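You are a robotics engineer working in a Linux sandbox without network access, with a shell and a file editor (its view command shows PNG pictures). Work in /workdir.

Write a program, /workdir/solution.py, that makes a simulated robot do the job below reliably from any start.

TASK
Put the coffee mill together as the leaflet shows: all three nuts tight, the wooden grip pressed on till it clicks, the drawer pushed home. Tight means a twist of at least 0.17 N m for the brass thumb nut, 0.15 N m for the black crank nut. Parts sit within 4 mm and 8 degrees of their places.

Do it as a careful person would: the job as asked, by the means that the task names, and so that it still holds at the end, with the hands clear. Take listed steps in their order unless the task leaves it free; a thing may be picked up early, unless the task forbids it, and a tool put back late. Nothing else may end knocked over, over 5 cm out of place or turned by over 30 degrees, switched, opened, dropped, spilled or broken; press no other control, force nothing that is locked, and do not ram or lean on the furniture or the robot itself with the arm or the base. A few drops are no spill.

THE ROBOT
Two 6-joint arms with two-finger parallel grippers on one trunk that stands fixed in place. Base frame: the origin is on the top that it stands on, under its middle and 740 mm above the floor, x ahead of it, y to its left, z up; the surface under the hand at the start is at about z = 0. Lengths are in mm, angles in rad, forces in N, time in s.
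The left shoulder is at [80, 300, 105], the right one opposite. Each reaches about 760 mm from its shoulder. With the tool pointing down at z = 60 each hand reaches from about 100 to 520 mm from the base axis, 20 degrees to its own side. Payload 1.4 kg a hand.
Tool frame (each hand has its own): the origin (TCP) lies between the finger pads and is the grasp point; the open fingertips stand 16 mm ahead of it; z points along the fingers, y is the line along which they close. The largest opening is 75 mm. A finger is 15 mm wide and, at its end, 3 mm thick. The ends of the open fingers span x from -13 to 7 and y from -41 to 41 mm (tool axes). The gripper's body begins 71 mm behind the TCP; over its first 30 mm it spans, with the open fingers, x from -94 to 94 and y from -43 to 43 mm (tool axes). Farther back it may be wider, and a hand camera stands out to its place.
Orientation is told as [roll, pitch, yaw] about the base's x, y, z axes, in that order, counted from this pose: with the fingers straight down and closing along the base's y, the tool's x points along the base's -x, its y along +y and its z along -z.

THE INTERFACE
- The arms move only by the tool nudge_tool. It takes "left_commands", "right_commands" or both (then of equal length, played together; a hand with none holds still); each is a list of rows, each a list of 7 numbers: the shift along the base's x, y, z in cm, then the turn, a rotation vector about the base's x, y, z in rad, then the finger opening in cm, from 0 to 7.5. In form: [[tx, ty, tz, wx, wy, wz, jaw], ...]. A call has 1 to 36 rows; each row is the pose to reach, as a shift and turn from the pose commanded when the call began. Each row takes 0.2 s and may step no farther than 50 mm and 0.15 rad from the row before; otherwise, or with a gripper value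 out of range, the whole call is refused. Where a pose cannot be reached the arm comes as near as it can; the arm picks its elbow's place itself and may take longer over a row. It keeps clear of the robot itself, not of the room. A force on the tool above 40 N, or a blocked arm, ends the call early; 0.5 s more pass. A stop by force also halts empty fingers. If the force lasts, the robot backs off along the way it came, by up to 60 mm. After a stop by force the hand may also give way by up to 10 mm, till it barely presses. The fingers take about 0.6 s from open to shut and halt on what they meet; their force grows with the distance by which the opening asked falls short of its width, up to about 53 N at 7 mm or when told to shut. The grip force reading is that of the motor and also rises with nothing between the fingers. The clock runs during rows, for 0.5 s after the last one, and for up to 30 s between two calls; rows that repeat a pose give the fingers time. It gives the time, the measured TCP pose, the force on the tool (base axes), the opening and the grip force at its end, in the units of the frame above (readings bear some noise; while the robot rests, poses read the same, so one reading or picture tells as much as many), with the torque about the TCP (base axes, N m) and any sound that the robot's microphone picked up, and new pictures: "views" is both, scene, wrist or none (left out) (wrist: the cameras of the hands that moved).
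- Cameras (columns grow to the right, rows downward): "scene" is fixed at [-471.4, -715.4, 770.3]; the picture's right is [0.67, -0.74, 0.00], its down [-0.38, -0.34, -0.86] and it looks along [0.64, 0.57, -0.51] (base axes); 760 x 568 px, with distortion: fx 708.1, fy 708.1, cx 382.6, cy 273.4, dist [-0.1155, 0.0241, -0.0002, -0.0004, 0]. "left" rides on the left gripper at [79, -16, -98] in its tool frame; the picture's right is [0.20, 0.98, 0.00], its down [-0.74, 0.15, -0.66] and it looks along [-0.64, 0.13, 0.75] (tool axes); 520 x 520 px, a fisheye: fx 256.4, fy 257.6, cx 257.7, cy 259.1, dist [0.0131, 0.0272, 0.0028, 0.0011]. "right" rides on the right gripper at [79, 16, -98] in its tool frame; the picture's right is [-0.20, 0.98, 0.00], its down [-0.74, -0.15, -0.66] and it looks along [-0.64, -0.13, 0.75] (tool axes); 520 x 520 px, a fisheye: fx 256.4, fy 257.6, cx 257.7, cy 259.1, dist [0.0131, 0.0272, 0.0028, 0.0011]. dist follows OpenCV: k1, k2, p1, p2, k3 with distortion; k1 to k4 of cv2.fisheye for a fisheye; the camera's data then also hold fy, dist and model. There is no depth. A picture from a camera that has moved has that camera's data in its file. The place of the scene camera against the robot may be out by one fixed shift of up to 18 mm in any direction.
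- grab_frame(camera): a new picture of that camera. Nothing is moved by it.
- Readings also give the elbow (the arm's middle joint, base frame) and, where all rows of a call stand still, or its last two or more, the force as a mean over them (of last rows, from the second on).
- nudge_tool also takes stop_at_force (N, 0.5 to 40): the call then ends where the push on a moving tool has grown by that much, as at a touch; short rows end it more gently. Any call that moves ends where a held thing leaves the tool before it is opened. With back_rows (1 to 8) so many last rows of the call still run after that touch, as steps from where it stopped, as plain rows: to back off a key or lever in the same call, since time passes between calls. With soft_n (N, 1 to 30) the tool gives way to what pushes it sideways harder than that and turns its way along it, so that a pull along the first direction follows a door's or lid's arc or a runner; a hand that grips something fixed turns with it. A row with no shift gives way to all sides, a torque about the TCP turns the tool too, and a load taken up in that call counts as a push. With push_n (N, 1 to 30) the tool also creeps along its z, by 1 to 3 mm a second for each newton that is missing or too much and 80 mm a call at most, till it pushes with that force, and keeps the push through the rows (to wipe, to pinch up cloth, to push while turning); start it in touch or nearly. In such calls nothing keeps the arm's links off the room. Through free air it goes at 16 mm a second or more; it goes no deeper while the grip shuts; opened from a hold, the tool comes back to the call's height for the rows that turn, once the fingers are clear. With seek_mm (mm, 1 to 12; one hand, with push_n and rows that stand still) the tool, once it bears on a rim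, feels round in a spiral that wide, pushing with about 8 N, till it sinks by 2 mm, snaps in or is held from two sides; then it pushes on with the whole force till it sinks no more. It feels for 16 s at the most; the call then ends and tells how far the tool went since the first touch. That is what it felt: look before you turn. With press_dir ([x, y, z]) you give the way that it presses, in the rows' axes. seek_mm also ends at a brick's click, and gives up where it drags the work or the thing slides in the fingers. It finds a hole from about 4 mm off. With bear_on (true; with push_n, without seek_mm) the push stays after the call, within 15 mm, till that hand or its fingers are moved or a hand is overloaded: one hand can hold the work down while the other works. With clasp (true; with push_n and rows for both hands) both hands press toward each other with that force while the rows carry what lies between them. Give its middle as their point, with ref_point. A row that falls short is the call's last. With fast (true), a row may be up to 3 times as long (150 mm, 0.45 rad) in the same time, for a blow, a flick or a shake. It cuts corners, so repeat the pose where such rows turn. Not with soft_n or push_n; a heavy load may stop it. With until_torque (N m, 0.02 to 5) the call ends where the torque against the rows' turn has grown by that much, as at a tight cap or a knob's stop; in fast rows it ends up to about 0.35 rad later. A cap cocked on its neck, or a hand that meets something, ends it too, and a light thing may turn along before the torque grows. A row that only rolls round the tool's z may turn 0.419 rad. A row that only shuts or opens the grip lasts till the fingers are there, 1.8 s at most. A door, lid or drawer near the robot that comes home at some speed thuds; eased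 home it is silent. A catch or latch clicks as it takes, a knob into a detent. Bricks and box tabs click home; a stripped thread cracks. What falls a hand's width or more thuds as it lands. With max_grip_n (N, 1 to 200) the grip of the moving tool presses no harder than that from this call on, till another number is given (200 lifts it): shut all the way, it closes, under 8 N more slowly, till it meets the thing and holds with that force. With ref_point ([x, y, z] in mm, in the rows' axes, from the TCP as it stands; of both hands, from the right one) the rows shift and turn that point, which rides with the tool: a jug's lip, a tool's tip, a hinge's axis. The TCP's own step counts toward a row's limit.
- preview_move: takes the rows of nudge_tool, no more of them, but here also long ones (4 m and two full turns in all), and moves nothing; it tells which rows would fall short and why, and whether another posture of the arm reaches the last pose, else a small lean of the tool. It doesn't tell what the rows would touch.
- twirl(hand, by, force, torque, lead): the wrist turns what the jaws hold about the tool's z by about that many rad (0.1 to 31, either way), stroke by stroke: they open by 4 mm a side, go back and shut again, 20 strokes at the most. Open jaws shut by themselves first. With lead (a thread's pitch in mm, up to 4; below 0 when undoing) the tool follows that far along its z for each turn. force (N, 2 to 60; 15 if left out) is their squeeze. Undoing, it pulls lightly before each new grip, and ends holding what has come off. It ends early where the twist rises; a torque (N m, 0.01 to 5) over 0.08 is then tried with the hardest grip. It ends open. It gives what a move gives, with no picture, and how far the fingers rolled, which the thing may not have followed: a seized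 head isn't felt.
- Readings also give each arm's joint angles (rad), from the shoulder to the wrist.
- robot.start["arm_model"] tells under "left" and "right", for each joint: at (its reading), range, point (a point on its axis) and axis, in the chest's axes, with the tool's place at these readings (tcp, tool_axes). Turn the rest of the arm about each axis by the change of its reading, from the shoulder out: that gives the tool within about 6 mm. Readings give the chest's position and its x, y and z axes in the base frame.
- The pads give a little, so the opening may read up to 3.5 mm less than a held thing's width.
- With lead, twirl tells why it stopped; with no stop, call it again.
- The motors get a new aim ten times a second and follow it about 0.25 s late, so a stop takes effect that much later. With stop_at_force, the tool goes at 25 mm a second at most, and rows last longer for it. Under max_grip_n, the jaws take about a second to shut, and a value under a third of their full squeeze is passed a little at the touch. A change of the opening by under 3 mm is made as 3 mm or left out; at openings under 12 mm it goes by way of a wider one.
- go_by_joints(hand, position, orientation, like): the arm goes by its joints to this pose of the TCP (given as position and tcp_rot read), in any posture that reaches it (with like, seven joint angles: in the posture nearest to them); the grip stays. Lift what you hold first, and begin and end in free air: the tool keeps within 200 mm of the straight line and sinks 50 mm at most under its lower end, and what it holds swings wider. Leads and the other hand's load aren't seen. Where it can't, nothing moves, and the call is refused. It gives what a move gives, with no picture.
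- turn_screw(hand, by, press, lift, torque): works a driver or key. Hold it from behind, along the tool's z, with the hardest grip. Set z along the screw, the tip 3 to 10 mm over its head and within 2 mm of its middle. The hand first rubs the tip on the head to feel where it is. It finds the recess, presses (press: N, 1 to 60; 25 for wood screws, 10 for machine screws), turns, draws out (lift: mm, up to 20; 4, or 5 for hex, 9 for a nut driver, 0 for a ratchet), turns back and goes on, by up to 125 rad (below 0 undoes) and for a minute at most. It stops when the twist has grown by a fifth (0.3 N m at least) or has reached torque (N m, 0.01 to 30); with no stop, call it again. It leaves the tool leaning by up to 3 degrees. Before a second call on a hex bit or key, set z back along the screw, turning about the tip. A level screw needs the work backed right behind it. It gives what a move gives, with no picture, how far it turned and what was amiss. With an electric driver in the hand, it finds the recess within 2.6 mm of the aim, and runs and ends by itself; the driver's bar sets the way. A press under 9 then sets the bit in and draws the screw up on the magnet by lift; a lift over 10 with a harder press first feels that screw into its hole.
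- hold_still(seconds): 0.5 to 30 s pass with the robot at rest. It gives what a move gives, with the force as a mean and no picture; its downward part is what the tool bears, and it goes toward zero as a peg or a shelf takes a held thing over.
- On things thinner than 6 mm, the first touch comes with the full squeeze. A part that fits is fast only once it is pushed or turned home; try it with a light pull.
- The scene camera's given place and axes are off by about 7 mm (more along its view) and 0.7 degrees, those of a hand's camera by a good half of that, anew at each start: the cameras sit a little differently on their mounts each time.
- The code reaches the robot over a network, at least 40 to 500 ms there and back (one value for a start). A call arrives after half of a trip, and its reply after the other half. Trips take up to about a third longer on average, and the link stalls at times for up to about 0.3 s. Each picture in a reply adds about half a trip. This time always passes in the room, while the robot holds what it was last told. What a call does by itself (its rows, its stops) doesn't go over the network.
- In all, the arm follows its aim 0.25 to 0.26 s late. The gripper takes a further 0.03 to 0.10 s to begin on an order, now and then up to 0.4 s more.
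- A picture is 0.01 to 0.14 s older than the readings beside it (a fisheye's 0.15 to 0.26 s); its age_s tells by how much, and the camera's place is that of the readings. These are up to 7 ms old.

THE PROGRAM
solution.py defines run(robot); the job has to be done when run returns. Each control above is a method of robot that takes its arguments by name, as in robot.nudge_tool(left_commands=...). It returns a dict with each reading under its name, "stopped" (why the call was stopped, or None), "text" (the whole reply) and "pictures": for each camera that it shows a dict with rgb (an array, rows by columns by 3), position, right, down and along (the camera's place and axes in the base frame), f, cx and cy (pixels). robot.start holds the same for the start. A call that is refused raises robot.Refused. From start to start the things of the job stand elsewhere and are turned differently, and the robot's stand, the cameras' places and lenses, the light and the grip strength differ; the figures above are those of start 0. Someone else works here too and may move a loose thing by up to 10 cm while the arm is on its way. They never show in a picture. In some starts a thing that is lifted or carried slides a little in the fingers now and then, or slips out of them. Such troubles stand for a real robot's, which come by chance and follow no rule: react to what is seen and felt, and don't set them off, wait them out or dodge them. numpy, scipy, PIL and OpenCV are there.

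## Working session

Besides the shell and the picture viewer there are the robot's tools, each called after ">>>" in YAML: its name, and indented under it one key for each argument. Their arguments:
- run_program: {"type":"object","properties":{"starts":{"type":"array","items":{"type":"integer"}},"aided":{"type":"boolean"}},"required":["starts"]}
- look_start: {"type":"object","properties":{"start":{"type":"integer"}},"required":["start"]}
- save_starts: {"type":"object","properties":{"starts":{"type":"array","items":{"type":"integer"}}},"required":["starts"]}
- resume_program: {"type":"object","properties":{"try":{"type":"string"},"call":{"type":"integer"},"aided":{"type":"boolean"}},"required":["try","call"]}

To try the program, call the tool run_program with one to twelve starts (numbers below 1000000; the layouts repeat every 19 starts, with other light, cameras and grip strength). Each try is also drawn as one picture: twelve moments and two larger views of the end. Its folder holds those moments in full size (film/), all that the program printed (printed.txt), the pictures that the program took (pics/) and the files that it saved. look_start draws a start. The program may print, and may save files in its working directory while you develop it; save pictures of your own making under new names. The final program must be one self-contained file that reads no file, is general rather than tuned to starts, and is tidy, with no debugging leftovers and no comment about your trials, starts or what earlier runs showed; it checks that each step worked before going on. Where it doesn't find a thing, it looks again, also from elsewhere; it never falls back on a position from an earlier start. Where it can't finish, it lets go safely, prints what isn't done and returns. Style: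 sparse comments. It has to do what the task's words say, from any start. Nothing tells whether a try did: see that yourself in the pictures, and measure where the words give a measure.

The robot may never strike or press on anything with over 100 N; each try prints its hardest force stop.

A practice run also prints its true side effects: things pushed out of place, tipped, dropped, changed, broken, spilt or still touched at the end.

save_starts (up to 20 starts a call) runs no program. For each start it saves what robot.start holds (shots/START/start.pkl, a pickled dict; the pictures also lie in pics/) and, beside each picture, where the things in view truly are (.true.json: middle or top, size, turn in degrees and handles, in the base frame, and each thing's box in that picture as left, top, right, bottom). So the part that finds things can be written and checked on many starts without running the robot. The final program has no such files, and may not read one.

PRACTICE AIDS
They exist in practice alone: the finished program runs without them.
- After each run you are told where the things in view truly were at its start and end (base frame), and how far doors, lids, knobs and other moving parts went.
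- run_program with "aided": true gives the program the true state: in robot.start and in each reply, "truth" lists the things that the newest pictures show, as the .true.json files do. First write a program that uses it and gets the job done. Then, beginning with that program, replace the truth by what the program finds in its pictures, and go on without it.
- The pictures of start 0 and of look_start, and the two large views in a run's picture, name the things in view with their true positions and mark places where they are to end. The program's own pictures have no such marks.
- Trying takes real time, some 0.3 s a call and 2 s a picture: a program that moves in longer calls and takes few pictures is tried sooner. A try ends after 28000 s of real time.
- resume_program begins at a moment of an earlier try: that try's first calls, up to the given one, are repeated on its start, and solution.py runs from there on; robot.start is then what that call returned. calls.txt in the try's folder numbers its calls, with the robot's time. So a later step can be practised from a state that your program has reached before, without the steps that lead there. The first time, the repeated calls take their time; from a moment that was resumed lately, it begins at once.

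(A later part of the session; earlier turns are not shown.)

```bash
cd /workdir/dev; cat plan.py handle.py
```

```text
Grasp = namedtuple('Grasp', 'pose width cost tilt')
Plan = namedtuple('Plan', 'arm grasp pick place cost')

# Where a part is taken: the point between the pads, its width there, and the headings of the hand (degrees).
HOLDS = dict(
    ring=[((0, 0, 11), 43.4, [0])], spindle=[((0, 0, 68), 9.8, [0]), ((0, 0, 80), 9.8, [0])],
    hopper=[((0, 0, 47), 60.4, range(0, 180, 15))], nut=[((0, 0, 14), 24.3, [0])], bush=[((0, 0, 14), 23.9, [0])],
    cover=[((0, 0, 10.5), 35.4, [0])], washer=[((0, 0, 2.9), 21.5, [0])], cap=[((0, 0, 15.3), 28, [0])],
    grip=[((0, 0, 24), 28.8, [0])], crank=[((0, 0, 8), 20, [0, 180]), ((0, 0, 10), 20, [0, 180])],
    drawer=[((0, 16, 26), 55.4, [90, 270]), ((0, 22, 26), 55.4, [90, 270]), ((0, -1.45, 39), 11.3, [0, 180])])
HOLDS_UPSIDE_DOWN = dict(
    HOLDS, nut=[((0, 0, 9.5), 24.3, [0])], bush=[((0, 0, 8.3), 23.9, [0])], cap=[((0, 0, 14.5), 28, [0])],
    ring=[((0, 0, 7), 43.4, [0])], cover=[((0, 0, 2), 60.8, [0])], hopper=[((0, 0, 10), 59.5, [0])])
OFF_THE_GROUND = Grasp(pose(hand_frame(0, 0), (0, 0, 17.3)), 21.5, 9, 0)


@lru_cache(None)
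def grasps(name, tilts=range(-50, 51, 10), depths=(4, 8, 11)):
    found, own = [OFF_THE_GROUND] * (name == 'washer'), Obstacles(BULK[name])
    for tilt in tilts:
        for point, width, headings in (HOLDS_UPSIDE_DOWN if abs(tilt) > 110 else HOLDS)[name]:
            for heading in headings:
                R = hand_frame(np.radians(heading), np.radians(tilt))
                for depth in depths:
                    across = depth / 7 if abs(tilt) > 110 else np.clip(-1 + depth * tilt / 150, -1.5, 2)
                    G = pose(R, point - R @ vec(across, 0, depth))
                    if own.clearance(carry(G, hand_balls(opened(width)))) > -1:
                        found.append(Grasp(G, width, min(abs(tilt) / 40, 1.8) ** 2 + (depth / 11) ** 2, tilt))
    return sorted(found, key=lambda g: g.cost)


def rough_grasps(name, start):
    """Holds across a part's middle from any side: good enough to lift it out of a tight place."""
    shape, found = SHAPES[name], []
    for yaw in np.arange(12) * np.pi / 6:
        for tilt in (0, 0.45, -0.45):
            R = start[:3, :3].T @ hand_frame(yaw, tilt)
            across = (shape.corners - shape.middle) @ R[:, 1]
            point = shape.middle + R[:, 1] * (across.max() + across.min()) / 2
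            found += [Grasp(pose(R, point - depth * R[:, 2]), np.ptp(across), np.ptp(across) / 4, None) for depth in (8, 11)]
    return sorted((g for g in found if g.width < 62), key=lambda g: g.cost)


def opened(width, room=7):
    return min(width + min(2 * room, width), 75)


def strain(arm, T, gaps, obstacles, least=1.0):
    """A cost for having the hand at T, or None where it cannot be."""
    q = arm.solve(T)
    if margin(q) < 0.05 or any(np.abs(q - barred).max() < 0.13 for barred in arm.barred):
        return None
    balls = np.vstack([hand_balls(gap, arm.palm) for gap in gaps])
    balls[:, 3] += arm.caution * (balls[:, 2] < -30)
    clear = obstacles.clearance(carry(T, balls), least + 11)
    own = arm.body_clearance(q, balls, obstacles) if clear > least else 0
    if own < 8:
        return None
    tight = 0.5 * np.exp((least - clear) / 2.5) + 2 * np.exp((8 - own) / 6) + np.exp((0.05 - margin(q)) / 0.08)
    return tight + 0.08 * q[5] ** 2 + 0.1 * q[4] ** 2


def total(costs):
    """The sum of costs that are worked out one by one; None as soon as one is."""
    result = 0
    for cost in costs:
        if cost is None:
            return None
        result += cost
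    return result


def backed(T, by):
    return T @ pose(p=(0, 0, -by))


def turned(T, angle, centre):
    return moved(T, vec(0, 0, 0, 0, 0, angle), centre)


def cheapest(options, cost):
    rated = [(c, k) for k, c in enumerate(map(cost, options)) if c is not None]
    return (min(rated)[0], options[min(rated)[1]]) if rated else (None, None)


def spun(name, T, G, step=10):
    """T @ G for all turns about its z that leave the part as it is."""
    return [T @ pose(rz(turn)) @ G for turn in np.radians(np.arange(0, 360, LOOKS[name][2] or step))]


def pick_cost(arm, T, width, obstacles):
    if T[2, 2] > -0.55 or abs(T[2, 1]) > 0.25:
        return None
    gap, far = opened(width), np.linalg.norm(T[:2, 3] - shoulder(arm.side)[:2])
    stages = [(T, [gap, width], 1.0), (backed(T, 18), [gap], 2), (backed(T, 40), [gap], 4), (shifted(T, 45 * UP), [width], 3)]
    cost = total(strain(arm, U, gaps, obstacles, least) for U, gaps, least in stages)
    if cost:
        sight = np.linspace(apply(backed(T, 40), arm.mount[:3, 3]), apply(T, (0, 0, -5)), 14)
        return cost + 20 * T[2, 1] ** 2 + (max(far - 380, 0) / 130) ** 2 + 3 * (obstacles.distances(sight).min() < 3)


def best_pick(arm, name, start, grasp, obstacles):
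    if start is None:
        return 0, None
    return cheapest(spun(name, start, grasp.pose), lambda T: pick_cost(arm, T, grasp.width, obstacles))


def place_cost(arm, T, width, obstacles, way):
    """`way` leads from the part's seat out into free air."""
    gap = opened(width, 4)
    stages = [(T, [width, gap], 0.6), (shifted(T, way), [width], 3), (shifted(T, way / 2), [width], 1.5),
              (shifted(T, 30 * UP), [gap], 1.5)]
    return total(strain(arm, U, gaps, obstacles, least) for U, gaps, least in stages)


def span(arm, T, centre, width, obstacles, limit=-3.4):
    """How far toward the limit the hand can turn from T about the upright through a point."""
    angles = np.linspace(0, limit, int(abs(limit) / 0.2) + 2)
    for angle, further in zip(angles, angles[1:]):
        if strain(arm, turned(T, further, centre), [width, opened(width)], obstacles, 2) is None:
            return abs(angle)
    return abs(limit)


def plan_carry(arms, name, start, choices, ends, cost, obstacles):
    """The cheapest way to take a part from its start (None: from anywhere) to one of ends(grasp), or None."""
    best = None
    for grasp in choices:
        for arm in arms:
            if best and grasp.cost > best.cost - 0.6:
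                return best
            pick, at = best_pick(arm, name, start, grasp, obstacles)
            if pick is None or best and grasp.cost + pick > best.cost - 0.3:
                continue
            place, to = cheapest(ends(grasp), lambda T: cost(arm, T, grasp))
            if place is not None and (best is None or grasp.cost + pick + place < best.cost):
                best = Plan(arm, grasp, at, to, grasp.cost + pick + place)
    return best


def plan_strokes(arms, name, seat, obstacles):
    """The hold on a nut from which the hand can turn it farthest clockwise: a plan whose cost is that angle."""
    best = Plan(None, None, None, None, 0)
    for grasp in grasps(name, range(10, 50, 5), (8,)):
        for arm in arms:
            poses = spun(name, seat, grasp.pose)
            free = [total(strain(arm, shifted(T, UP * up), [grasp.width, opened(grasp.width)], obstacles, 2) for up in (0, 7))
                    is not None for T in poses]
            for k, T in enumerate(poses):
                steps = next((n for n in range(19) if not free[k - n]), 19) - 1
                if np.radians(10 * steps) > best.cost * 1.1 and place_cost(arm, T, opened(grasp.width), obstacles, 35 * UP):
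                    best = Plan(arm, grasp, None, T, np.radians(10 * steps))
    return best


def set_on(name, T, grasp, spot):
    """The hand's pose T, shifted so that the held part stands on the spot."""
    part = T @ inv(grasp)
    return shifted(T, spot - [*apply(part, SHAPES[name].middle)[:2], apply(part, SHAPES[name].corners)[:, 2].min()])


def look_poses(arm, point, obstacles, far=165.0, tilts=(0, 15, 30, 45), angles=(8, 24)):
    """Joint readings from which the hand's camera sees a point clear of the fingers, easiest first."""
    found = []
    outward = np.arctan2(*(point - shoulder(arm.side))[1::-1])
    for reach in (far, far + 40, far + 90):
        for tilt in tilts:
            for swing in (0, -30, 30, -60, 60, -95, 95):
                for angle in angles:
                    R = hand_frame(outward + np.radians(swing), np.radians(tilt))
                    T = pose(R, point - R @ (arm.mount[:3, 3] + reach * ry(-np.radians(angle))[:, 2]))
                    cost, eye = strain(arm, T, [75], obstacles, 14), apply(T, arm.mount[:3, 3])
                    if cost is not None:
                        hidden = obstacles.distances(np.linspace(point + unit(eye - point) * 25, eye, 16)).min() < 6
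                        found.append((cost + (reach - far) / 60 + (tilt + angle - tilts[1] - angles[0]) ** 2 / 2500 + 3 * hidden, arm.solve(T), eye))
    return sorted(found, key=lambda f: f[0])
SIDE_TILT = dict(cap=96)
TOUCH = np.zeros(3)


class Handler(Lookout):
    """Takes things up, stands them up and passes them from one hand to the other by way of the table."""

    def go(self, arm, T, **free):
        arm.travel(arm.solve(T), self.airspace(arm), look=True)
        return self.observe(arm, search=bool(arm.held), **free)

    def go_to_mill(self, arm, T, **free):
        score = self.go(arm, T, boards=False, **free).score
        #D note('at mill', score['body'])
        if score['body'] is not None and score['body'] < 0.15:
            raise Trouble('the mill is no longer where it was seen')
        return score

    def pick(self, name, plan):
        arm, world, width, sort = self.use(plan.arm), self.world, plan.grasp.width, kind(name)
        was = world.things[name]
        leeway = {name: np.minimum(world.leeway(sort, was) / 2, [3, 3, 2, 0.04, 0.04, 0.1])}
        world.perched.discard(name)
        arm.jaw = min(width + 36, 75)
        view, score = self.go(arm, backed(plan.pick, 40), **leeway)
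        if score[name] is not None and score[name] < 0.35:
            guesses = [shifted(was, rz(2.4 * k)[:, 0] * 3.5 * k ** 0.5) for k in range(16)]
            world.things[name] = best_guess([view], sort, guesses, leeway[name])[1]
            view, score = self.observe(arm, **leeway)
        if score[name] is not None and score[name] < 0.27:
            raise Trouble(f'the {LABELS[sort]} is no longer where it was seen')

        def target():
            T = shifted(plan.pick, middle(name, world.things[name]) - middle(name, was))
            if LOOKS[sort][2]:
                T = world.grounded(name, world.things[name]) @ inv(was) @ plan.pick
            return shifted(T, UP * (-1.3 if plan.grasp is OFF_THE_GROUND else 0.7))

        T, arm.jaw = target(), opened(width)
        arm.line(backed(T, 18))
        if arm.slide(T, 4, look=sort == 'washer', stop_at_force=14) and apart(arm.tool, T)[0] > 5:
            raise arm.bump(f'the fingers met something on their way to the {LABELS[sort]}')
        if sort == 'washer':
            self.observe(arm, **leeway)
            arm.settle(target(), 1.1)
        else:
            arm.settle(T, 2.0, 2)
        arm.set_jaw(0, 60, look=True)
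        #D note('gripped', name, arm.gap, width, change(T, arm.tool))
        if not (width - 4.5 if plan.grasp.tilt is not None else 2) < arm.gap < width + 2.5:
            raise Trouble(f'the {LABELS[sort]} was missed')
        if LOOKS[sort][2] == 360 and plan.grasp.tilt is not None:
            held = world.things[name] @ plan.grasp.pose
            square = np.cross(held[:3, 1], arm.tool[:3, 1])
            world.things[name] = moved(world.things[name], np.r_[0, 0, 0, square], apply(arm.tool, PADS))
        self.observe(arm, **leeway)
        part = min(spun(sort, world.things.pop(name), np.eye(4), 2), key=lambda U: apart(U @ plan.grasp.pose, arm.tool)[1])
        grasp = inv(part) @ arm.tool
        arm.hold(name, grasp @ pose(p=(0, apply(inv(grasp), plan.grasp.pose[:3, 3])[1], 0)))
        #D note('in hand', change(inv(plan.grasp.pose), inv(arm.grasp)), apply(inv(arm.tool) @ part, plan.grasp.pose[:3, 3])[1])
        arm.line(shifted(arm.tool, UP * max(45, self.way_out(arm))), 8)
        return arm

    def way_out(self, arm):
        """How far the held part has to rise to be off the spindle or a stud."""
        sort, (x, y, z) = kind(arm.held), apply(inv(self.world.things['body']), arm.part[:3, 3])
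        on_axis = sort in ('spindle', 'hopper', 'bush', 'cover', 'crank') and np.hypot(x, y) < 15
        return SEATS[sort].height + SEATS[sort].way + 14 - z if on_axis else 0

    def put_down(self, arm, T, spot):
        name = arm.held
        self.go(arm, shifted(T, 45 * UP))
        T = set_on(kind(name), T, arm.grasp, spot)
        arm.line(shifted(T, 8 * UP), 8)
        arm.slide(shifted(T, -0.7 * UP), 2, push=TOUCH, stop_at_force=13)
        #D note('put down', name, change(T, arm.tool), np.degrees(tilt_of(arm.part)))
        if arm.tool[2, 3] > T[2, 3] + 9:
            raise arm.bump(f'something lies where the {LABELS[kind(name)]} was to be put down')
        self.world.set_down(name, arm.part)
        arm.release(5)
        arm.line(shifted(arm.tool, 45 * UP), 8)

    def spots(self, name, near):
        """Level, open places on the boards and between them, the best first."""
        world, radius = self.world, min(SHAPES[kind(name)].radius, 40)
        grid = columns((150, world.boards[0][1, 3] - 90), (430, world.boards[1][1, 3] + 90), 15).reshape(-1, 3)
        grid[:, 2] = world.support(grid)
        around = grid[:, None] + (radius + 14) * np.array([rz(a)[:, 0] for a in np.arange(8) * np.pi / 4])
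        grid = grid[np.ptp(world.support(around), axis=1) == 0]
        room = Obstacles(self.scene(name)).distances(grid + 12 * UP, slice(3, None)).min(0) - radius
        tall = Obstacles(world.bulk(name)).distances(grid + 70 * UP).min(0)
        cost = np.linalg.norm(grid - near, axis=1) / 200 + (55 / np.maximum(room, 1)) ** 2 + (90 / np.maximum(tall, 1)) ** 2
        found = []
        for k in np.argsort(cost):
            if room[k] > 18 and all(np.linalg.norm(grid[k] - spot) > 55 for spot in found):
                found.append(grid[k])
        return found[:14]

    def stands(self, name, near):
        """Places where a part can stand upright and be taken again."""
        return [T[:3, 3] for T in self.world.holders(name)] or self.spots(name, near)

    def has_room(self, name, T):
        """Whether a part can lie at T, on level ground and clear of other things."""
        balls = carry(T, load_balls(kind(name)))
        return np.ptp(self.world.support(balls[:, :3])) == 0 and Obstacles(self.scene(name)[3:]).clearance(balls) > 14

    def plan_shift(self, name, start, rest, spot, endings):
        """A carry that leaves the part on the spot, resting at a tilt (degrees), handy for the next hand if it can."""
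        sort, obstacles = kind(name), Obstacles(self.scene(name))
        righting = [(arm, grasp) for arm in self.arms for grasp in grasps(sort, (-50, 50), (11,))]

        def ends(grasp):
            level = grasp.tilt - np.sign(grasp.tilt) * rest
            tilts = {np.sign(level) * max(abs(level) - lean, 0) for lean in ((0, 7, 14) if abs(level) > 30 else (0,))}
            return [set_on(sort, pose(hand_frame(yaw, np.radians(tilt))), grasp.pose, spot)
                    for tilt in tilts if -52 < tilt < 56 for yaw in np.arange(18) * np.pi / 9]

        def cost(arm, T, grasp):
            place, part = place_cost(arm, T, grasp.width, obstacles, 45 * UP), T @ inv(grasp.pose)
            if place and (LOOKS[sort][2] or rest > 30):
                picks = (best_pick(a, sort, part, g, obstacles)[0] for a, g, *_ in (endings if LOOKS[sort][2] else righting))
                place = self.has_room(name, part) and place + min([*filter(None, picks), 8])
            return place + ((np.degrees(tilt_of(part)) - rest) / 12) ** 2 if place else None

        choices = grasps(sort, range(-40, 51, 10) if LOOKS[sort][2] else range(-175, 180, 5), (8, 11))
        return plan_carry(self.arms, sort, start, choices, ends, cost, obstacles)

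    def plan_lift_out(self, name, start, spot):
        sort, obstacles = kind(name), Obstacles(self.scene(name))

        def ends(grasp):
            return [set_on(sort, pose(rz(yaw)) @ start @ grasp.pose, grasp.pose, spot) for yaw in np.arange(12) * np.pi / 6]

        def cost(arm, T, grasp):
            return place_cost(arm, T, grasp.width, obstacles, 45 * UP) if self.has_room(name, T @ inv(grasp.pose)) else None

        return plan_carry(self.arms, sort, start, rough_grasps(sort, start), ends, cost, obstacles)

    def shift(self, name, endings):
        """Carries a part one stage nearer to standing where it can be taken for one of the endings."""
        sort, start, obstacles = kind(name), self.world.things[name], Obstacles(self.scene(name))
        tilt, here = np.degrees(tilt_of(start)), middle(name, start)
        far = vec(330, here[1] / 2, 0)
        spots = self.stands(name, here)
        open_ground = [spot for spot in self.spots(name, far) if np.linalg.norm(spot - here) > 35]

        def handy(spot):
            stands = [flat(*spot[:2], yaw, spot[2]) for yaw in np.radians(np.arange(0, LOOKS[sort][2] or 1, 45))]
            return any(best_pick(arm, sort, T, grasp, obstacles)[0] for arm, grasp, *_ in endings for T in stands)

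        def plans():
            if tilt < 125:
                yield from ((self.plan_shift(name, start, 0, spot, endings), spot) for spot in spots if handy(spot))
            if 30 < tilt < 125:
                yield from ((self.plan_shift(name, start, 0, spot, endings), spot) for spot in spots + self.stands(name, far)[:4] if not handy(spot))
            for rest in [SIDE_TILT.get(sort, 90), tilt] if tilt > 125 else [tilt]:
                found = [(self.plan_shift(name, start, rest, spot, endings), spot) for spot in open_ground[:5]]
                yield from sorted((f for f in found if f[0]), key=lambda f: f[0].cost)
            yield from ((self.plan_lift_out(name, start, spot), spot) for spot in open_ground[:4])

        for plan, spot in plans():
            if plan:
                #D note('shift', name, tilt, '->', plan.arm.side, spot, plan.grasp.tilt, plan.cost, np.degrees(np.arccos(-plan.pick[2, 2])), np.degrees(np.arccos(-plan.place[2, 2])), np.degrees(tilt_of(plan.place @ inv(plan.grasp.pose))))
                return self.put_down(self.pick(name, plan), plan.place, spot)
        raise Trouble(f'the {LABELS[sort]} lies where it cannot be taken')

    def fetch(self, name, planner):
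        """Takes a part up as planner(start) plans, once it lies so that there is such a plan."""
        for _ in range(7):
            plan = planner(self.locate(name))
            if plan:
                #D note('plan', name, plan.arm.side, plan.cost, np.degrees(np.arccos(-plan.pick[2, 2])), np.degrees(np.arccos(-plan.place[2, 2])), plan.grasp.pose[:3, 3])
                self.pick(name, plan)
                return plan
            endings = filter(None, (planner(None, [arm], [grasp]) for arm in self.arms for grasp in grasps(kind(name))))
            endings = sorted(endings, key=lambda plan: plan.cost)
            if not endings:
                raise Trouble(f'no hand can bring the {LABELS[kind(name)]} to its place')
            self.shift(name, [plan for plan in endings[:8] if plan.cost < endings[0].cost + 4])
        raise Trouble(f'the {LABELS[kind(name)]} could not be stood up')

    def lay_aside(self, arm):
        """Puts down whatever the hand holds."""
        name, tilt = arm.held, np.degrees(tilt_of(pose(arm.grasp[:3, :3] @ DOWN)))
        sort, obstacles = kind(name), Obstacles(self.scene())
        self.use(arm)
        for spot in (spot + drop * UP for drop in (0, 3, 7) for spot in self.stands(name, arm.tool[:3, 3] * [1, 1, 0])):
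            upright = [set_on(sort, pose(rz(yaw)) @ arm.grasp, arm.grasp, spot) for yaw in np.arange(18) * np.pi / 9]
            plain = [set_on(sort, pose(hand_frame(yaw, lean)), arm.grasp, spot) for yaw in np.arange(18) * np.pi / 9 for lean in (0.2, 0.6)]
            for ends in (upright, plain)[:1 + (tilt > 35)]:
                ends = [T for T in ends if self.world.holders(name) or self.has_room(name, T @ inv(arm.grasp))]
                _, T = cheapest(ends, lambda T: place_cost(arm, T, arm.gap, obstacles, 45 * UP))
                if T is not None:
                    return self.put_down(arm, T, spot)
        raise Trouble(f'there is no place to put the {LABELS[sort]} down')
```

```bash
cd /workdir/dev; sed -n 1,370p job.py
```

```text
PITCH = 1.0
MILL_GYRATION = 60.0
LET_GO_EARLY = ('bush', 'washer', 'grip', 'drawer')
SEATED = vec(0.7, 0.7, 4, 0.05, 0.05, 0.05)
ASIDE = [np.zeros(3)] * 3 + [rz(2.4 * k)[:, 0] * (0.6 + 0.11 * k) for k in range(15)]
DRAWER_ASIDE = [(0, 0.8), (0, -0.6), (0, 2), (1.6, 0.5), (-1.6, 0.5), (0, -2), (3, 0), (-3, 0)]


class Job(Handler):
    watched = False
    clicked = False
    doubts = 0

    def park(self, arm):
        self.watched = False
        super().park(arm)

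    def seat(self, name):
        T = pose(p=UP * SEATS[kind(name)].height)
        if name == 'grip':
            return self.world.things['crank'] @ shifted(T, (CRANK_ARM, 0, 0))
        if name == 'drawer':
            T = shifted(T, (0, -58.2, 0))
        if name == 'hopper':
            T = T @ pose(rz(np.pi / 4))
        if kind(name) == 'nut':
            T = shifted(T, STUDS[int(name[3]) - 1])
        return self.world.things['body'] @ T

    def axes(self, name):
        """Two directions across a part's way onto its seat, and the one in which its height is counted."""
        return self.world.things['body'][:3, :3] @ rx(np.pi / 2) if name == 'drawer' else np.eye(3)

    def play(self, name):
        return {name: np.kron(np.eye(2), self.axes(name)) * SEATED}

    def offset(self, arm):
        """Where the held part is, counted from its seat."""
        return (arm.part[:3, 3] - self.seat(arm.held)[:3, 3]) @ self.axes(arm.held)

    def height(self, arm):
        return self.offset(arm)[2]

    def has_way(self, name, way):
        others = Obstacles(self.scene(name, 'body')[1:])
        return all(others.clearance(carry(shifted(self.seat(name), way * share), load_balls(name))) > 0 for share in (0.5, 0.75, 1))

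    def planner(self, name, turns=(0,), extra=lambda arm, T, grasp, obstacles: 0):
        """A function that plans the carry of a part from a start to its seat."""
        sort, (_, way, _, short) = kind(name), SEATS[kind(name)]
        lowest, out = short * (name in LET_GO_EARLY), self.axes(name)[:, 2]

        def plan(start, arms=self.arms, choices=grasps(sort)):
            obstacles = Obstacles(self.scene(name))
            goals = [shifted(self.seat(name) @ pose(rz(turn)), out * lowest) for turn in turns]
            if name == 'drawer' and not self.has_way(name, out * (way + 12)):
                return None

            def cost(arm, T, grasp):
                place = place_cost(arm, T, grasp.width, obstacles, out * (way + 14 - lowest))
                return place and total([place, extra(arm, T, grasp, obstacles)])

            return plan_carry(arms, sort, start, choices, lambda g: [T for goal in goals for T in spun(sort, goal, g.pose)], cost, obstacles)

        return plan

    def bring(self, name, **choice):
        """Fetches a part to just above its seat. Returns the arm, and the hand's pose for each height above it."""
        _, way, _, short = SEATS[kind(name)]
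        lowest, out = short * (name in LET_GO_EARLY), self.axes(name)[:, 2]
        plan = self.fetch(name, self.planner(name, **choice))
        arm, spin = plan.arm, pose(rz(heading_of(inv(self.seat(name)) @ plan.place @ inv(plan.grasp.pose))))

        def aim(height):
            level = pose(arm.anchor[:3, :3], arm.anchor[:3, :3] @ arm.grasp[:3, :3].T @ arm.grasp[:3, 3])
            return shifted(self.seat(name) @ spin @ (arm.grasp if LOOKS[kind(name)][2] else level), out * height)

        score = self.go_to_mill(arm, shifted(aim(way + 14), 25 * UP * (name == 'drawer')))
        point = self.seat(name)[:3, 3] + UP * (25 if name == 'drawer' else way + 6)
        self.watched = name != 'washer' and self.watch(arm, [arm.tool, aim(way / 2), aim(lowest)], point)
        if self.watched:
            self.cross_check(arm)
        self.check_hold(arm, score)
        return arm, aim

    def check_hold(self, arm, score):
        """Gives up a hold, twice in a step at most, if the part is not seen to sit in the fingers as it should."""
        if (score[arm.held] or 1) < 0.28 and self.doubts < 2:
            score = self.observe(arm, False, True).score
            if (score[arm.held] or 1) < 0.28:
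                self.doubts += 1
                raise Trouble(f'the {LABELS[kind(arm.held)]} sits badly in the fingers')

    def measure(self, arm, search=False, check=False):
        anchor = arm.anchor
        score = self.observe(arm, False, search).score
        if self.watched and (check or arm.anchor is not anchor):
            self.cross_check(arm)
        self.check_hold(arm, score)
        #D note('   at', self.offset(arm), np.degrees(tilt_of(arm.part)), arm.get('contact_force'), [t[:4] for t in truth(self, TRUE[kind(arm.held)]) if t[0][2] > 60 or arm.held == 'drawer'])
        return self.offset(arm)

    def sink(self, arm, gate, floor):
        """Lowers the held part for as long as it follows, in short steps near the gate."""
        height = self.height(arm)
        while height > floor + 1:
            step = min(height - floor, 3.5 if height > gate - 4.5 else 12)
            stop = arm.slide(shifted(arm.tool, -step * UP), 2, push=TOUCH, stop_at_force=13)
            before, height = height, self.height(arm)
            #D note('   sink', before, height, stop and 'STOP')
            if stop or before - height < 0.36 * step:
                break

    def pass_gate(self, arm, aim, gate):
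        """Lowers the held part past a height at which it may be held up, trying again a little to the side if it is."""
        sort, off, bias, entered = kind(arm.held), self.offset(arm), np.zeros(3), False
        _, way, gates, end = SEATS[sort]
        last, thread, blocked = gate == gates[-1], sort in ('nut', 'cap'), 0
        floor = end - 0.7 if last else gate - 5.5
        proof = (gate - end) / 2 if gate - end < 5 else min(0.62 * (gate - end), 4.5 if last else 3.2)
        lean = np.zeros(3) if last else self.world.things['spindle'][:3, 2] * [1, 1, 0]
        centre = lean * (gate + 66) * (1 if np.linalg.norm(lean) > 0.03 else 0.3)
        for misses, aside in enumerate(centre + ASIDE):
            through = gate - max(proof - 0.15 * misses * (end == 0), 1.2)
            astray = gate == gates[0] and np.hypot(*(off - aside)[:2]) > 9.5
            if off[2] < through and (np.hypot(*off[:2]) < (6 if sort in LET_GO_EARLY else 3.5) if last else not astray):
                return
            if astray and off[2] < way:
                arm.line(shifted(arm.tool, (way + 8 - off[2]) * UP), 5)
                arm.line(shifted(aim(way + 8), aside), 5, look=True)
                off = self.measure(arm, True, True)
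            if off[2] > gate + 11:
                arm.slide(shifted(aim(gate + 5), aside), 4, look=True, push=TOUCH, stop_at_force=13)
                off = self.measure(arm)
                if off[2] > gate + 11:
                    arm.line(shifted(arm.tool, 4 * UP), 4, look=True)
                    off, blocked = self.measure(arm, True, True), blocked + 1
                    if blocked > 4:
                        break
                    continue
            entered = through <= off[2] < gate - 1.3 and not entered
            if entered:
                aside, via, goal = centre, [], max(off[2] - 3.5, floor)
            else:
                high, goal = max(off[2], gate + 3), gate - 2.5 - min(0.3 * misses, SHAPES[sort].radius / 20, 2)
                via = [shifted(arm.tool, (high - off[2]) * UP), *(shifted(aim(height), aside - bias) for height in (high, gate + 2))]
            arm.slide(shifted(aim(goal), aside - bias), 2, via, push=TOUCH, stop_at_force=13)
            #D note('   push on' if entered else '   peck', gate, (aside - bias)[:2], self.offset(arm), arm.reply['stopped'] and 'STOP')
            if self.height(arm) < (off[2] - 1.2 if entered else gate - 0.5):
                self.sink(arm, gate, floor)
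            off = self.offset(arm)
            if last or off[2] >= through:
                off = self.measure(arm, off[2] >= through, thread or misses % 3 == 2)
                #D off[2] < through or note('   HELD UP')
            error = (off - aside) * [1, 1, 0]
            bias = np.clip(bias + 0.5 * error * (np.linalg.norm(error) > 2), -2.5, 2.5)
        raise Trouble(f'the {LABELS[sort]} does not go down')

    def insert(self, arm, aim):
        for gate in SEATS[kind(arm.held)].gates:
            self.pass_gate(arm, aim, gate)

    def mark(self, name, T, height=0.0):
        """Notes that a part sits at a height above its seat, turned like T."""
        seat = self.seat(name)
        self.world.mark_fitted(name, shifted(seat @ pose(rz(heading_of(inv(seat) @ T))), self.axes(name)[:, 2] * height))

    def let_go(self, arm, height=0.0):
        name, T = arm.held, arm.part
        arm.release(4)
        self.leave(arm, name, T, height)

    def leave(self, arm, name, T, height=0.0):
        """Lifts the open hand off a part, and checks that the part sits at that height."""
        self.mark(name, T, height)
        arm.line(shifted(arm.tool, UP * 30), 7, look=True)
        if not self.is_on(name, height, self.observe(arm, False, **self.play(name))):
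            raise Trouble(f'the {LABELS[kind(name)]} does not sit in its place')

    def is_on(self, name, height=0.0, sight=None):
        """Whether a part that was let go on its seat is seen there, from one side or another. If not, it counts as loose."""
        world, views, near = self.world, [], self.nearest(self.seat(name)[:3, 3])
        if name not in world.fitted:
            return False
        for arm in (near, near, self.other(near)):
            sight = sight or self.look_at(arm, middle(name, world.things[name]), views, **self.play(name))
            T = world.things[name]
            off = change(self.seat(name), T)[:3] @ self.axes(name) - height * UP
            #D note('check', name, sight.score[name], off, np.degrees(tilt_of(T)), [t[:4] for t in truth(self, TRUE[kind(name)]) if t[0][2] > 60 or name == 'drawer'])
            self.mark(name, T, height)
            seen = (sight.score[name] or 0) > 0.28 and (name != 'washer' or colour_fit(name, [sight.view], T) > 0.15)
            if seen and np.hypot(*off[:2]) < 3 and abs(off[2]) < 3.5 and tilt_of(T) < 0.13:
                return True
            views.append(sight.view)
            sight = None
        del world.fitted[name]
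        guesses = [shifted(world.things[name], (up - height) * UP) for up in range(0, SEATS[kind(name)].way + 3, 3)]
        merit, T = best_guess(views, kind(name), guesses, [1.5, 1.5, 1.5, 0.06, 0.06, 0.06])
        if merit > 5:
            world.things[name] = T
            world.perched.add(name)
        return False

    def find_spindle(self):
        """Looks from two sides how the spindle leans."""
        self.mark('spindle', self.world.things['spindle'])
        seat, views = self.world.things['spindle'], []
        top, near = apply(seat, (0, 0, 80)), self.nearest(seat[:3, 3])

        def alike(eye):
            return sum(8 * (unit((eye - top)[:2]) @ unit((view.C[:3, 3] - top)[:2])) ** 2 for view in views)

        for arm in (near, self.other(near)):
            views.append(self.look_at(arm, top, rate=alike).view)
        leans = (0.045,) if 'hopper' in self.world.fitted else (0.05, 0.1)
        guesses = [seat] + [seat @ pose(rot(rz(way * np.pi / 5)[:, 0] * lean)) for lean in leans for way in range(10)]
        self.world.mark_fitted('spindle', best_guess(views, 'spindle', guesses, [0.4, 0.4, 0.5, 0.02, 0.02, 0.3])[1])
        #D note('spindle top', self.world.things['spindle'][:2, 2] * 110, [t[:4] for t in truth(self, 'burr spindle') + truth(self, 'mill body')]); show(views[-1], {'spindle': self.world.things['spindle']}, 'find')

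    def put_on(self, name):
        if not self.is_on(name):
            if name in ('hopper', 'bush'):
                self.find_spindle()
            arm, aim = self.bring(name)
            self.insert(arm, aim)
            if name == 'bush':
                self.mark('spindle', self.world.things['spindle'])
            self.let_go(arm)

    def start_nut(self, name):
        """Sets a nut on its thread and gives it a first turn."""
        short = SEATS[kind(name)].short

        def stroke(arm, T, grasp, obstacles):
            angle = abs(grasp.tilt) <= 50 and span(arm, shifted(T, short * UP), self.seat(name)[:3, 3], grasp.width, obstacles, -2.4)
            return 5 / angle if angle > 0.95 else None

        arm, aim = self.bring(name, extra=stroke)
        self.insert(arm, aim)
        self.use(arm)
        centre = self.seat(name)[:3, 3]
        angle = span(arm, aim(short), centre, arm.gap, self.obstacles(arm), -2.4)
        arm.swing(centre, -angle, 0.5, push=-2 * UP, until_torque=0.2)
        #D note('   first stroke', angle, arm.reply['stopped'], arm.part[:3, 3] - centre, arm.get('contact_force'))
        self.let_go(arm, short)

    def tighten(self, name, torque, plan):
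        """Screws a nut down stroke by stroke, till two firm strokes in a row have met the torque."""
        arm, width, stroke, world = plan.arm, plan.grasp.width, plan.cost, self.world
        hold = inv(self.seat(name)) @ plan.place
        arm.jaw = opened(width)
        self.go_to_mill(arm, shifted(plan.place, 35 * UP), **{name: SEATED})
        height = np.clip(world.things[name][2, 3] - self.seat(name)[2, 3], 0, 7)
        arm.line(shifted(self.seat(name) @ hold, (height + 10) * UP), look=True)
        self.observe(arm, False, **{name: SEATED * 0.5})
        centre, start, firm, met = self.seat(name)[:3, 3], self.seat(name) @ hold, False, 0

        def pull():
            across = unit(arm.tool[:3, 1] * [1, 1, 0])
            return across * (across @ ((arm.tool @ inv(plan.grasp.pose))[:3, 3] - centre))

        #D note('tighten', name, arm.side, stroke, plan.grasp.tilt, height)
        arm.line(shifted(start, height * UP), 4)
        for _ in range(int(56 / stroke) + 8):
            arm.settle(shifted(start, height * UP), 2.0, 1)
            arm.set_jaw(0, 60 if firm else 15)
            if abs(arm.gap - width) > 4:
                raise Trouble(f'the fingers missed the {LABELS[kind(name)]}')
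            aside = pull()
            if firm:
                stop = arm.swing(centre + aside, -min(stroke, 1.1), step=0.028, until_torque=torque)
            else:
                stop = arm.swing(centre + aside, -stroke, stroke / 2 / np.pi * PITCH + 0.6, until_torque=0.14)
            aside = 0.4 * (aside + pull()) * (not stop)
            centre, start = centre + aside, shifted(start, aside)
            angle = wrap(heading_of(start @ inv(arm.tool)) - stroke / 2) + stroke / 2
            #D note('   turn', _, firm, stop and stop[:60], angle, (arm.tool @ inv(plan.grasp.pose))[:3, 3] - centre, arm.get('contact_force'), arm.get('torque')[2], arm.gap, (centre - self.seat(name)[:3, 3])[:2])
            arm.set_jaw(opened(width))
            met = met + 1 if firm and stop and 'torque' in stop else 0
            if met == 2:
                return self.leave(arm, name, self.seat(name))
            #D if stop: arm.snap(); note('   true', [t[:4] for t in truth(self, TRUE[kind(name)]) + truth(self, 'mill crank') if t[0][2] > 60])
            firm, height = bool(stop), max(height - angle / 2 / np.pi * PITCH, 0)
            arm.trace([turned(shifted(start, height * UP), -a, centre) for a in np.linspace(angle, 0, int(abs(angle) / 0.11) + 2)[1:]])
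        raise Trouble(f'the {LABELS[kind(name)]} does not come tight')

    def screw_on_nut(self, name):
        if not self.is_on(name, 3):
            self.start_nut(name)
        plan = plan_strokes(self.arms, 'nut', self.seat(name), Obstacles(self.scene(name)))
        if plan.cost < 0.5:
            raise Trouble('no hand can turn the thumb nut')
        self.use(plan.arm)
        self.tighten(name, 0.3, plan)

    def far_side(self):
        """The heading from the spindle toward the shoulder that is farther from it."""
        centre = self.seat('crank')[:3, 3]
        x, y, _ = shoulder(self.other(self.nearest(centre)).side) - centre
        return np.arctan2(y, x + 130)

    def put_on_crank(self):
        """Rests the crank on the spindle's square, and turns it till it drops on."""
        if self.is_on('crank'):
            return
        centre, quarter = self.seat('crank')[:3, 3], 1.75

        def swing(arm, T, grasp, obstacles):
            if span(arm, shifted(T, 3 * UP), centre, grasp.width, obstacles, -quarter) == quarter:
                return 3 * wrap(heading_of(T @ inv(grasp.pose)) - quarter - self.far_side()) ** 2

        arm, aim = self.bring('crank', turns=np.arange(24) * np.pi / 12, extra=swing)
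        self.insert(arm, aim)
        self.use(arm).swing(self.seat('crank')[:3, 3], -quarter, step=0.05, push_n=4, press_dir=[0, 0, -1])
        #D note('   swung', self.height(arm))
        arm.play([vec(0, 0, 1.5, 0, 0, 0)])
        self.sink(arm, 10, -0.7)
        if self.measure(arm)[2] > 5:
            raise Trouble("the crank does not drop onto the spindle's square")
        self.let_go(arm)

    def find_crank(self):
        """Looks which way the crank points."""
        world, centre, views = self.world, self.seat('crank')[:3, 3], []
        near = self.nearest(centre)
        for arm in (near, self.other(near), near):
            views.append(self.look_at(arm, centre + 10 * UP, views, far=200).view)
            world.turn_crank(0)
            crank = world.things['crank']
            guesses = [turned(crank, angle, centre) for angle in np.arange(0, 2 * np.pi, 0.1)]
            merit, T = best_guess(views[-1:], 'crank', guesses, [0.7, 0.7, 0.7, 0.04, 0.04, 0.06])
            if merit > 1.2:
                return world.turn_crank(heading_of(T @ inv(crank)))
        raise Trouble('the crank was not seen on the spindle')

    def fork(self, arm, crank, obstacles):
        """The best pose for open fingers on both sides of the crank's end."""
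        def cost(option):
            T, price = option
            return total([price, *(strain(arm, backed(T, by), [30], obstacles, 1.5) for by in (0, 45))])

        frames = [(hand_frame(np.pi + yaw, tilt), 3 * yaw ** 2 + 3 * (tilt - 1.2) ** 2)
                  for yaw in (0, -0.3, 0.3, -0.55, 0.55) for tilt in (0.7, 0.95, 1.2, 1.45)]
        _, best = cheapest([(backed(crank @ pose(R, (CRANK_ARM, 0, 11)), 2), price) for R, price in frames], cost)
        return best and best[0]

    def plan_cap(self):
        plans = []
        for arm in self.arms:
            T = self.fork(arm, self.world.things['crank'], Obstacles(self.scene()))
            if T is not None:
                obstacles = Obstacles(self.scene('cap') + arm.bulk(arm.solve(T), 30))
                plans.append((plan_strokes([self.other(arm)], 'cap', self.seat('cap'), obstacles), arm, T))
        return max((p for p in plans if p[0].cost > 1.3), key=lambda p: p[0].cost, default=None)

    def screw_on_cap(self):
        world = self.world
        if not self.is_on('cap', 2.5):
            self.start_nut('cap')
        self.find_crank()
        found = self.plan_cap()
        if found is None:
            self.turn_crank(self.far_side())
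            found = self.plan_cap()
        if found is None:
            raise Trouble('no hand can hold the crank while the other turns its nut')
        plan, helper, T = found
        fork = inv(world.things['crank']) @ T
        self.use(helper).jaw = 56
        self.go_to_mill(helper, backed(T, 45))
```

```bash
cd /workdir/dev; sed -n 371,700p job.py
```

```text
        helper.line(backed(world.things['crank'] @ fork, 25), look=True)
        self.observe(helper, False)
        helper.line(world.things['crank'] @ fork, 4)
        helper.set_jaw(0, 10)
        #D note('fork', helper.gap)
        if helper.gap < 4:
            raise Trouble("the fingers missed the crank's end")
        helper.set_jaw(helper.gap + 4)
        self.tighten('cap', 0.28, plan)
        self.park(plan.arm)
        helper.set_jaw(44)
        helper.line(backed(helper.tool, 45))

    def turn_crank(self, heading):
        """Takes the crank by its end and turns it, in as many goes as it takes."""
        world = self.world
        for _ in range(6):
            crank, centre = world.things['crank'], self.seat('crank')[:3, 3]
            angle = wrap(heading - heading_of(crank))
            #D note('turn crank', np.degrees(angle))
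            if abs(angle) < 0.05:
                return
            name = 'grip' if 'grip' in world.fitted else 'crank'
            point, width = ((CRANK_ARM, 0, 35), 28.8) if name == 'grip' else ((CRANK_ARM, 0, 20), 7.9)
            obstacles = Obstacles(self.scene('crank', 'grip'))

            def cost(option):
                arm, T = option
                place = place_cost(arm, T, opened(width), obstacles, 40 * UP)
                return place and place + 12 * (abs(angle) - span(arm, T, centre, width, obstacles, angle))

            poses = [backed(crank @ pose(hand_frame(yaw, tilt), point), 11) for yaw in np.arange(18) * np.pi / 9 for tilt in (0.3, 0.55, 0.8, 1.05)]
            _, best = cheapest([(arm, T) for arm in self.arms for T in poses], cost)
            if best is None:
                break
            arm, T = best
            hold, turn = inv(crank) @ T, np.sign(angle) * span(arm, T, centre, width, obstacles, angle)
            self.use(arm).jaw = width + 20
            self.go_to_mill(arm, shifted(T, 40 * UP))
            arm.line(world.things['crank'] @ hold, 5)
            arm.set_jaw(0, 12)
            start = arm.tool
            arm.swing(self.seat('crank')[:3, 3], turn, step=0.07, stop_at_force=20)
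            world.turn_crank(heading_of(arm.tool @ inv(start)))
            arm.set_jaw(width + 14)
            arm.line(shifted(arm.tool, 40 * UP), 7, look=True)
            self.observe(arm, False)
        raise Trouble('the crank could not be turned')

    def point_crank(self):
        self.find_crank()
        self.turn_crank(heading_of(self.world.things['body']))

    def press_on_grip(self):
        """Drops the grip onto the crank's pin, takes it from above and presses till it clicks."""
        self.find_crank()
        if not self.is_on('grip', 1):
            self.clicked = False
            arm, aim = self.bring('grip')
            self.insert(arm, aim)
            self.let_go(arm, 2)
            #D checkpoint(self, 'gripon')
        if self.clicked:
            return
        seat, obstacles = self.seat('grip'), Obstacles(self.scene('grip'))

        def cost(option):
            arm, grasp, T = option
            place = place_cost(arm, T, opened(grasp.width), obstacles, 45 * UP)
            return place and place + 10 * np.sum(give(arm.side, arm.solve(T), -100 * UP) ** 2)

        _, best = cheapest([(arm, grasp, T) for arm in self.arms for grasp in grasps('grip', range(5, 45, 5), (4,))
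                            for T in spun('grip', seat, grasp.pose)], cost)
        if best is None:
            self.point_crank()
            raise Trouble('no hand can press the grip')
        arm, grasp, T = best
        self.use(arm).jaw = opened(grasp.width)
        self.go_to_mill(arm, shifted(T, 45 * UP))
        arm.line(shifted(self.seat('grip') @ inv(seat) @ T, 3 * UP), 5)
        arm.sounds.clear()
        arm.set_jaw(0, 60)
        start = arm.q
        for force in (6, 11, 15, 18, 22, 26, 30):
            arm.follow([start] * 3, push=-force * UP)
            #D note('press', force, change(arm.real(start), arm.tool), arm.get('contact_force'), arm.sounds[-1], arm.gap)
            if any('snap' in sound or 'click' in sound for sound in arm.sounds):
                self.clicked = True
                arm.release(7)
                return self.leave(arm, 'grip', seat)
        raise Trouble('the grip did not click')

    def start_drawer(self):
        """Rests the drawer's back on the ledge of the opening, and slides it half way in."""
        _, gate, _, short = SEATS['drawer']
        arm, aim = self.bring('drawer')

        def at(out, aside, up):
            return shifted(aim(out), self.axes('drawer') @ vec(aside, up, 0))

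        for aside, up in DRAWER_ASIDE:
            for out, hover in ((9, 6), (6, 3), (4.5, 1.5), (3.5, 0.8), (3, 0.4), (2.5, 0)):
                arm.line(at(gate + out, aside, up + hover), 4, look=True)
                self.measure(arm, check=out == 4.5)
                back = apply(inv(self.seat('drawer')) @ arm.part, (0, gate, 0))
                #D note('   back', back)
                if hover < 2 and abs(back[0] - aside) < 0.7:
                    break
            for out in (gate - 11, gate - 27, short):
                arm.slide(at(out, aside * (out > gate - 12), up), 3, look=True, push=TOUCH, stop_at_force=13)
                if self.measure(arm)[2] > out + 8:
                    #D note('   HELD UP')
                    break
            if self.height(arm) < short + 14:
                self.mark('drawer', arm.part, self.height(arm))
                arm.release(4)
                return arm.line(shifted(arm.tool, UP * 35), 7)
            arm.line(shifted(arm.tool, self.axes('drawer')[:, 2] * (gate + 6 - self.height(arm))), 4)
        raise Trouble('the drawer does not go into its opening')

    def find_drawer(self):
        """Looks how far the drawer stands out of the mill. If it is not seen there time and again, it counts as loose."""
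        world, views, mill = self.world, [], self.world.things['body']
        point = apply(mill, (0, -80, 35))
        near = self.nearest(point)
        for arm in (near, self.other(near), near):
            views.append(self.look_at(arm, point, views, lambda eye: 12 * abs(facing(mill, eye) - 0.45)).view)
            seat, out = self.seat('drawer'), self.axes('drawer')[:, 2]
            merit, T = best_guess(views[-1:], 'drawer', [shifted(seat, out * far) for far in range(0, 80, 4)], [1.5, 1.5, 1.5, 0.04, 0.04, 0.02])
            #D note('   drawer', merit, change(seat, T)[:3] @ self.axes('drawer'), [t[:4] for t in truth(self, 'drawer') + truth(self, 'body')]); show(views[-1], {'body': world.things['body'], 'drawer': T}, 'find')
            if merit > 1.5:
                if change(seat, T)[:3] @ out < 10:
                    guesses = [shifted(seat, out * far) for far in range(0, 10, 3)]
                    knob = best_guess(views[-1:], 'knob', guesses, np.r_[1 + np.abs(out), 0.01, 0.01, 0.01])
                    #D note('   knob', knob[0], change(seat, knob[1])[:3] @ self.axes('drawer'))
                    T = knob[1] if knob[0] > 1 else T
                far = max(change(seat, T)[:3] @ out, 0)
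                self.mark('drawer', T, far)
                return far
        self.doubts += 1
        if self.doubts > 2:
            del world.fitted['drawer']
        raise Trouble('the drawer was not seen in the mill')

    def plan_push(self, points, out, way, obstacles, pushed):
        """The best hand, and its pose with the fingertips on one of the points of an upright face at the end of a push."""
        balls, pushed = hand_balls(0) - [2.5, 0, 12, 0], Obstacles(placed(pushed, pose(p=-2 * out)))

        def touching(R, point):
            P = balls[:, :3] @ R.T
            depth = (balls[:, 3] - P @ out)[P[:, 2] < 26 + balls[:, 3] / 2].max()
            return pose(R, point - R @ vec(2.5, 0, 12) + out * depth)

        def cost(option):
            arm, T = option
            if margin(arm.solve(T)) > 0 and pushed.clearance(carry(T, hand_balls(0))) > 0:
                stages = (0 * way, way / 2, way + 14 * out, way + 14 * out + 35 * UP)
                return total([2 + 2 * T[:3, 2] @ out, *(strain(arm, shifted(T, by), [0], obstacles, 3) for by in stages)])

        frames = [rz(np.arctan2(out[1], out[0]) + yaw) @ ry(-tilt) @ rx(lean) @ DOWN for yaw in np.arange(24) * np.pi / 12
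                  for tilt in (0, 0.3, 0.5, 0.7, 0.9) for lean in np.linspace(-0.6, 0.6, 7)]
        poses = [touching(R, point) for R in frames for point in points if R[:, 2] @ out < 0.1]
        return cheapest([(arm, T) for arm in self.arms for T in poses], cost)[1]

    def push(self, arm, T, out, way, forces):
        """Comes down before a face that stands some way out, and pushes it till the hand is at T. Returns the share left."""
        #D note('push', arm.side, np.degrees(np.arccos(-T[2, 2])), T[:3, 2] @ out, way)
        self.use(arm).jaw = 0
        self.go_to_mill(arm, shifted(T, way + 14 * out + 35 * UP))
        arm.line(shifted(T, way + 14 * out), 7)
        for force in forces:
            arm.slide(T, 3, push=-force * out, stop_at_force=force + 13)
            left = change(T, arm.tool)[:3] @ out
            #D note('   pushed', force, change(T, arm.tool), arm.get('contact_force'), arm.sounds[-1], arm.reply['stopped'])
            if left < 2:
                break
        arm.line(shifted(arm.tool, 12 * out), 5)
        arm.line(shifted(arm.tool, 35 * UP))
        return np.clip(left / max(way @ out, 1), 0, 1)

    def push_drawer(self, far, force):
        """Pushes the drawer in with shut fingertips beside its knob, part of the way first if no hand has room for more."""
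        out = self.axes('drawer')[:, 2]
        for left in (0, far / 2):
            goal, way = shifted(self.seat('drawer'), left * out), (far - left) * out
            best = self.plan_push(apply(goal, [(x, -6, 23) for x in (-25, 25)]), out, way, Obstacles(self.scene('drawer')),
                                  placed(BULK['drawer'] + [block(-13, 13, -27, -7, 9, 35)], goal))
            if best:
                return self.mark('drawer', goal, left + (far - left) * self.push(*best, out, way, [force]))
        raise Trouble("no hand can reach the drawer's front")

    def drawer_has_room(self, T, slack):
        """Whether the drawer could be brought to the mill if that stood at T, or a little off it."""
        world, mill = self.world, self.world.things['body']

        def works(way):
            world.put_mill(T @ pose(p=slack * vec(*way, 0)))
            found = self.planner('drawer')(None)
            world.put_mill(mill)
            return found

        return all(map(works, ((0, -1), (1, 0), (-1, 0), (0, 0))))

    def make_room(self):
        """Pushes the mill a little way, or round a little, so that the drawer has a way into it. Returns whether it did."""
        world, mill = self.world, self.world.things['body']
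        fixed, obstacles = Obstacles(world.fixed()[1:]), Obstacles(self.scene('body'))
        for far, slack in ((14, 4), (21, 4), (29, 4), (38, 4), (12, 0), (20, 0), (28, 0), (38, 0)):
            for face in (mill @ pose(rz(k * np.pi / 2)) for k in range(4)):
                for aside in (0, -42, 42)[int(face[:3, 1] @ mill[:3, 1] > 0.5):]:
                    share = far / (MILL_GYRATION ** 2 + aside ** 2)
                    step = np.r_[face[:3, 1] * share * MILL_GYRATION ** 2, 0, 0, share * aside]
                    T = moved(mill, step)
                    goal, (off, angle) = T @ inv(mill) @ face, apart(T, world.home)
                    if off > 40 or angle > 0.4 or fixed.clearance(carry(T, load_balls('body'))) < 2:
                        continue
                    first, last = (apply(U, (aside, -57.2, 32)) for U in (face, goal))
                    best = self.drawer_has_room(moved(mill, 0.85 * step), slack) and self.plan_push(
                        [last], -goal[:3, 1], first - last, obstacles, placed(BULK['body'], T))
                    if best:
                        #D note('make room', far, aside, step)
                        left = self.push(*best, -goal[:3, 1], first - last, range(6, 22, 2))
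                        world.put_mill(moved(mill, step * (1 - left)))
                        self.back_off(best[0])
                        self.locate_mill(0.45)
                        return True
        return False

    def close_drawer(self):
        if 'drawer' not in self.world.fitted:
            for slack in (2.5, 2, 1):
                if self.drawer_has_room(self.world.things['body'], slack) or not self.make_room():
                    break
            self.start_drawer()
            #D checkpoint(self, 'drawerin')
        far = self.find_drawer()
        for force in (3.5, 4.5, 5.5, 6.5):
            self.push_drawer(far, force)
            before, far = far, self.find_drawer()
            if far < 1.5 or far < 5.5 and before - far < 1 and force > 5:
                return
        raise Trouble('the drawer does not go home')

    def back_off(self, arm):
        """Takes the hand, and what it holds, straight out of where it was working."""
        if arm.held:
            far, axes = SEATS[kind(arm.held)].way + 14 - self.height(arm), self.axes(arm.held)
            if 0 < far < 125 and np.hypot(*(change(self.seat(arm.held), arm.part)[:3] @ axes)[:2]) < 15:
                arm.slide(shifted(arm.tool, far * axes[:, 2]), 5, stop_at_force=20)
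        elif arm.jaw < 1:
            arm.release(7)
        obstacles = self.obstacles(arm)
        if arm.clearance(arm.q, obstacles) < 12:
            ways = [arm.solve(shifted(backed(arm.tool, back), up * UP)) for back, up in ((0, 35), (20, 20), (35, 0), (0, 15))]
            ways = [q for q in ways if margin(q) > 0]
            if ways:
                arm.slide(arm.real(max(ways, key=lambda q: min(arm.clearance(q, obstacles), 12))), 6, stop_at_force=20)

    def withdraw(self):
        """Leaves both hands empty and out of the way."""
        for arm in self.arms:
            try:
                self.back_off(arm)
            except Trouble:
                pass
            for name, T in arm.lost.items():
                *aside, height = change(self.seat(name), T)[:3] @ self.axes(name)
                if np.hypot(*aside) < 8 and height < SEATS[kind(name)].gates[0] - 3:
                    self.mark(name, T, height * (name == 'drawer'))
                else:
                    self.world.things[name] = shifted(T, (self.world.support(T[:3, 3]) - T[2, 3]) * UP)
            arm.lost.clear()
        for arm in self.arms:
            if arm.held:
                self.lay_aside(arm)
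        for arm in self.arms:
            self.park(arm)

    def attempt(self, *steps, tries=8):
        """Runs a step, starting it afresh after a trouble. Returns the last trouble if it never works."""
        self.doubts = 0
        for again in range(tries):
            for arm in self.arms * (again % 4 == 0):
                arm.barred, arm.caution = [], 0
            try:
                if again:
                    self.withdraw()
                    if self.world:
                        self.locate_mill()
                return steps[0](*steps[1:]) and None
            except Exception as error:
                trouble = error
                #D if not isinstance(error, Trouble) or len(_troubles) > 6: raise
                #D note('TROUBLE', error if isinstance(error, Trouble) else traceback.format_exc()); checkpoint(self, 'trouble'); _troubles.append('%d %s' % (_calls[0], str(error)[:60]))
        return trouble


def run(robot):
    job = Job(robot)
    #D job = resumed(job)
    steps = [('finding the parts', job.survey),
             *((LABELS[name], job.put_on, name) for name in ('ring', 'spindle', 'hopper')),
             ('first thumb nut', job.screw_on_nut, 'nut1'), ('second thumb nut', job.screw_on_nut, 'nut2'),
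             *((LABELS[name], job.put_on, name) for name in ('bush', 'cover')),
             ('crank', job.put_on_crank), ('washer', job.put_on, 'washer'), ('crank nut', job.screw_on_cap),
             ('wooden grip', job.press_on_grip), ('turning the crank aside', job.point_crank), ('drawer', job.close_drawer),
             ('pointing the crank', job.point_crank)]
    for k, (label, *step) in enumerate(steps):
        #D if k < getattr(job, 'step', 0): continue
        #D job.step = k; note('=====', k, label); checkpoint(job, 'step%d' % k)
        trouble = job.attempt(*step)
        if trouble and k < len(steps) - 4:
            print(f'Stopped because {trouble}. Not done:', ', '.join(step[0] for step in steps[k:]))
            break
        if trouble:
            print(f'Not done, because {trouble}:', label)
    try:
        job.withdraw()
    except Trouble as trouble:
        print('The hands could not be cleared away:', trouble)
```

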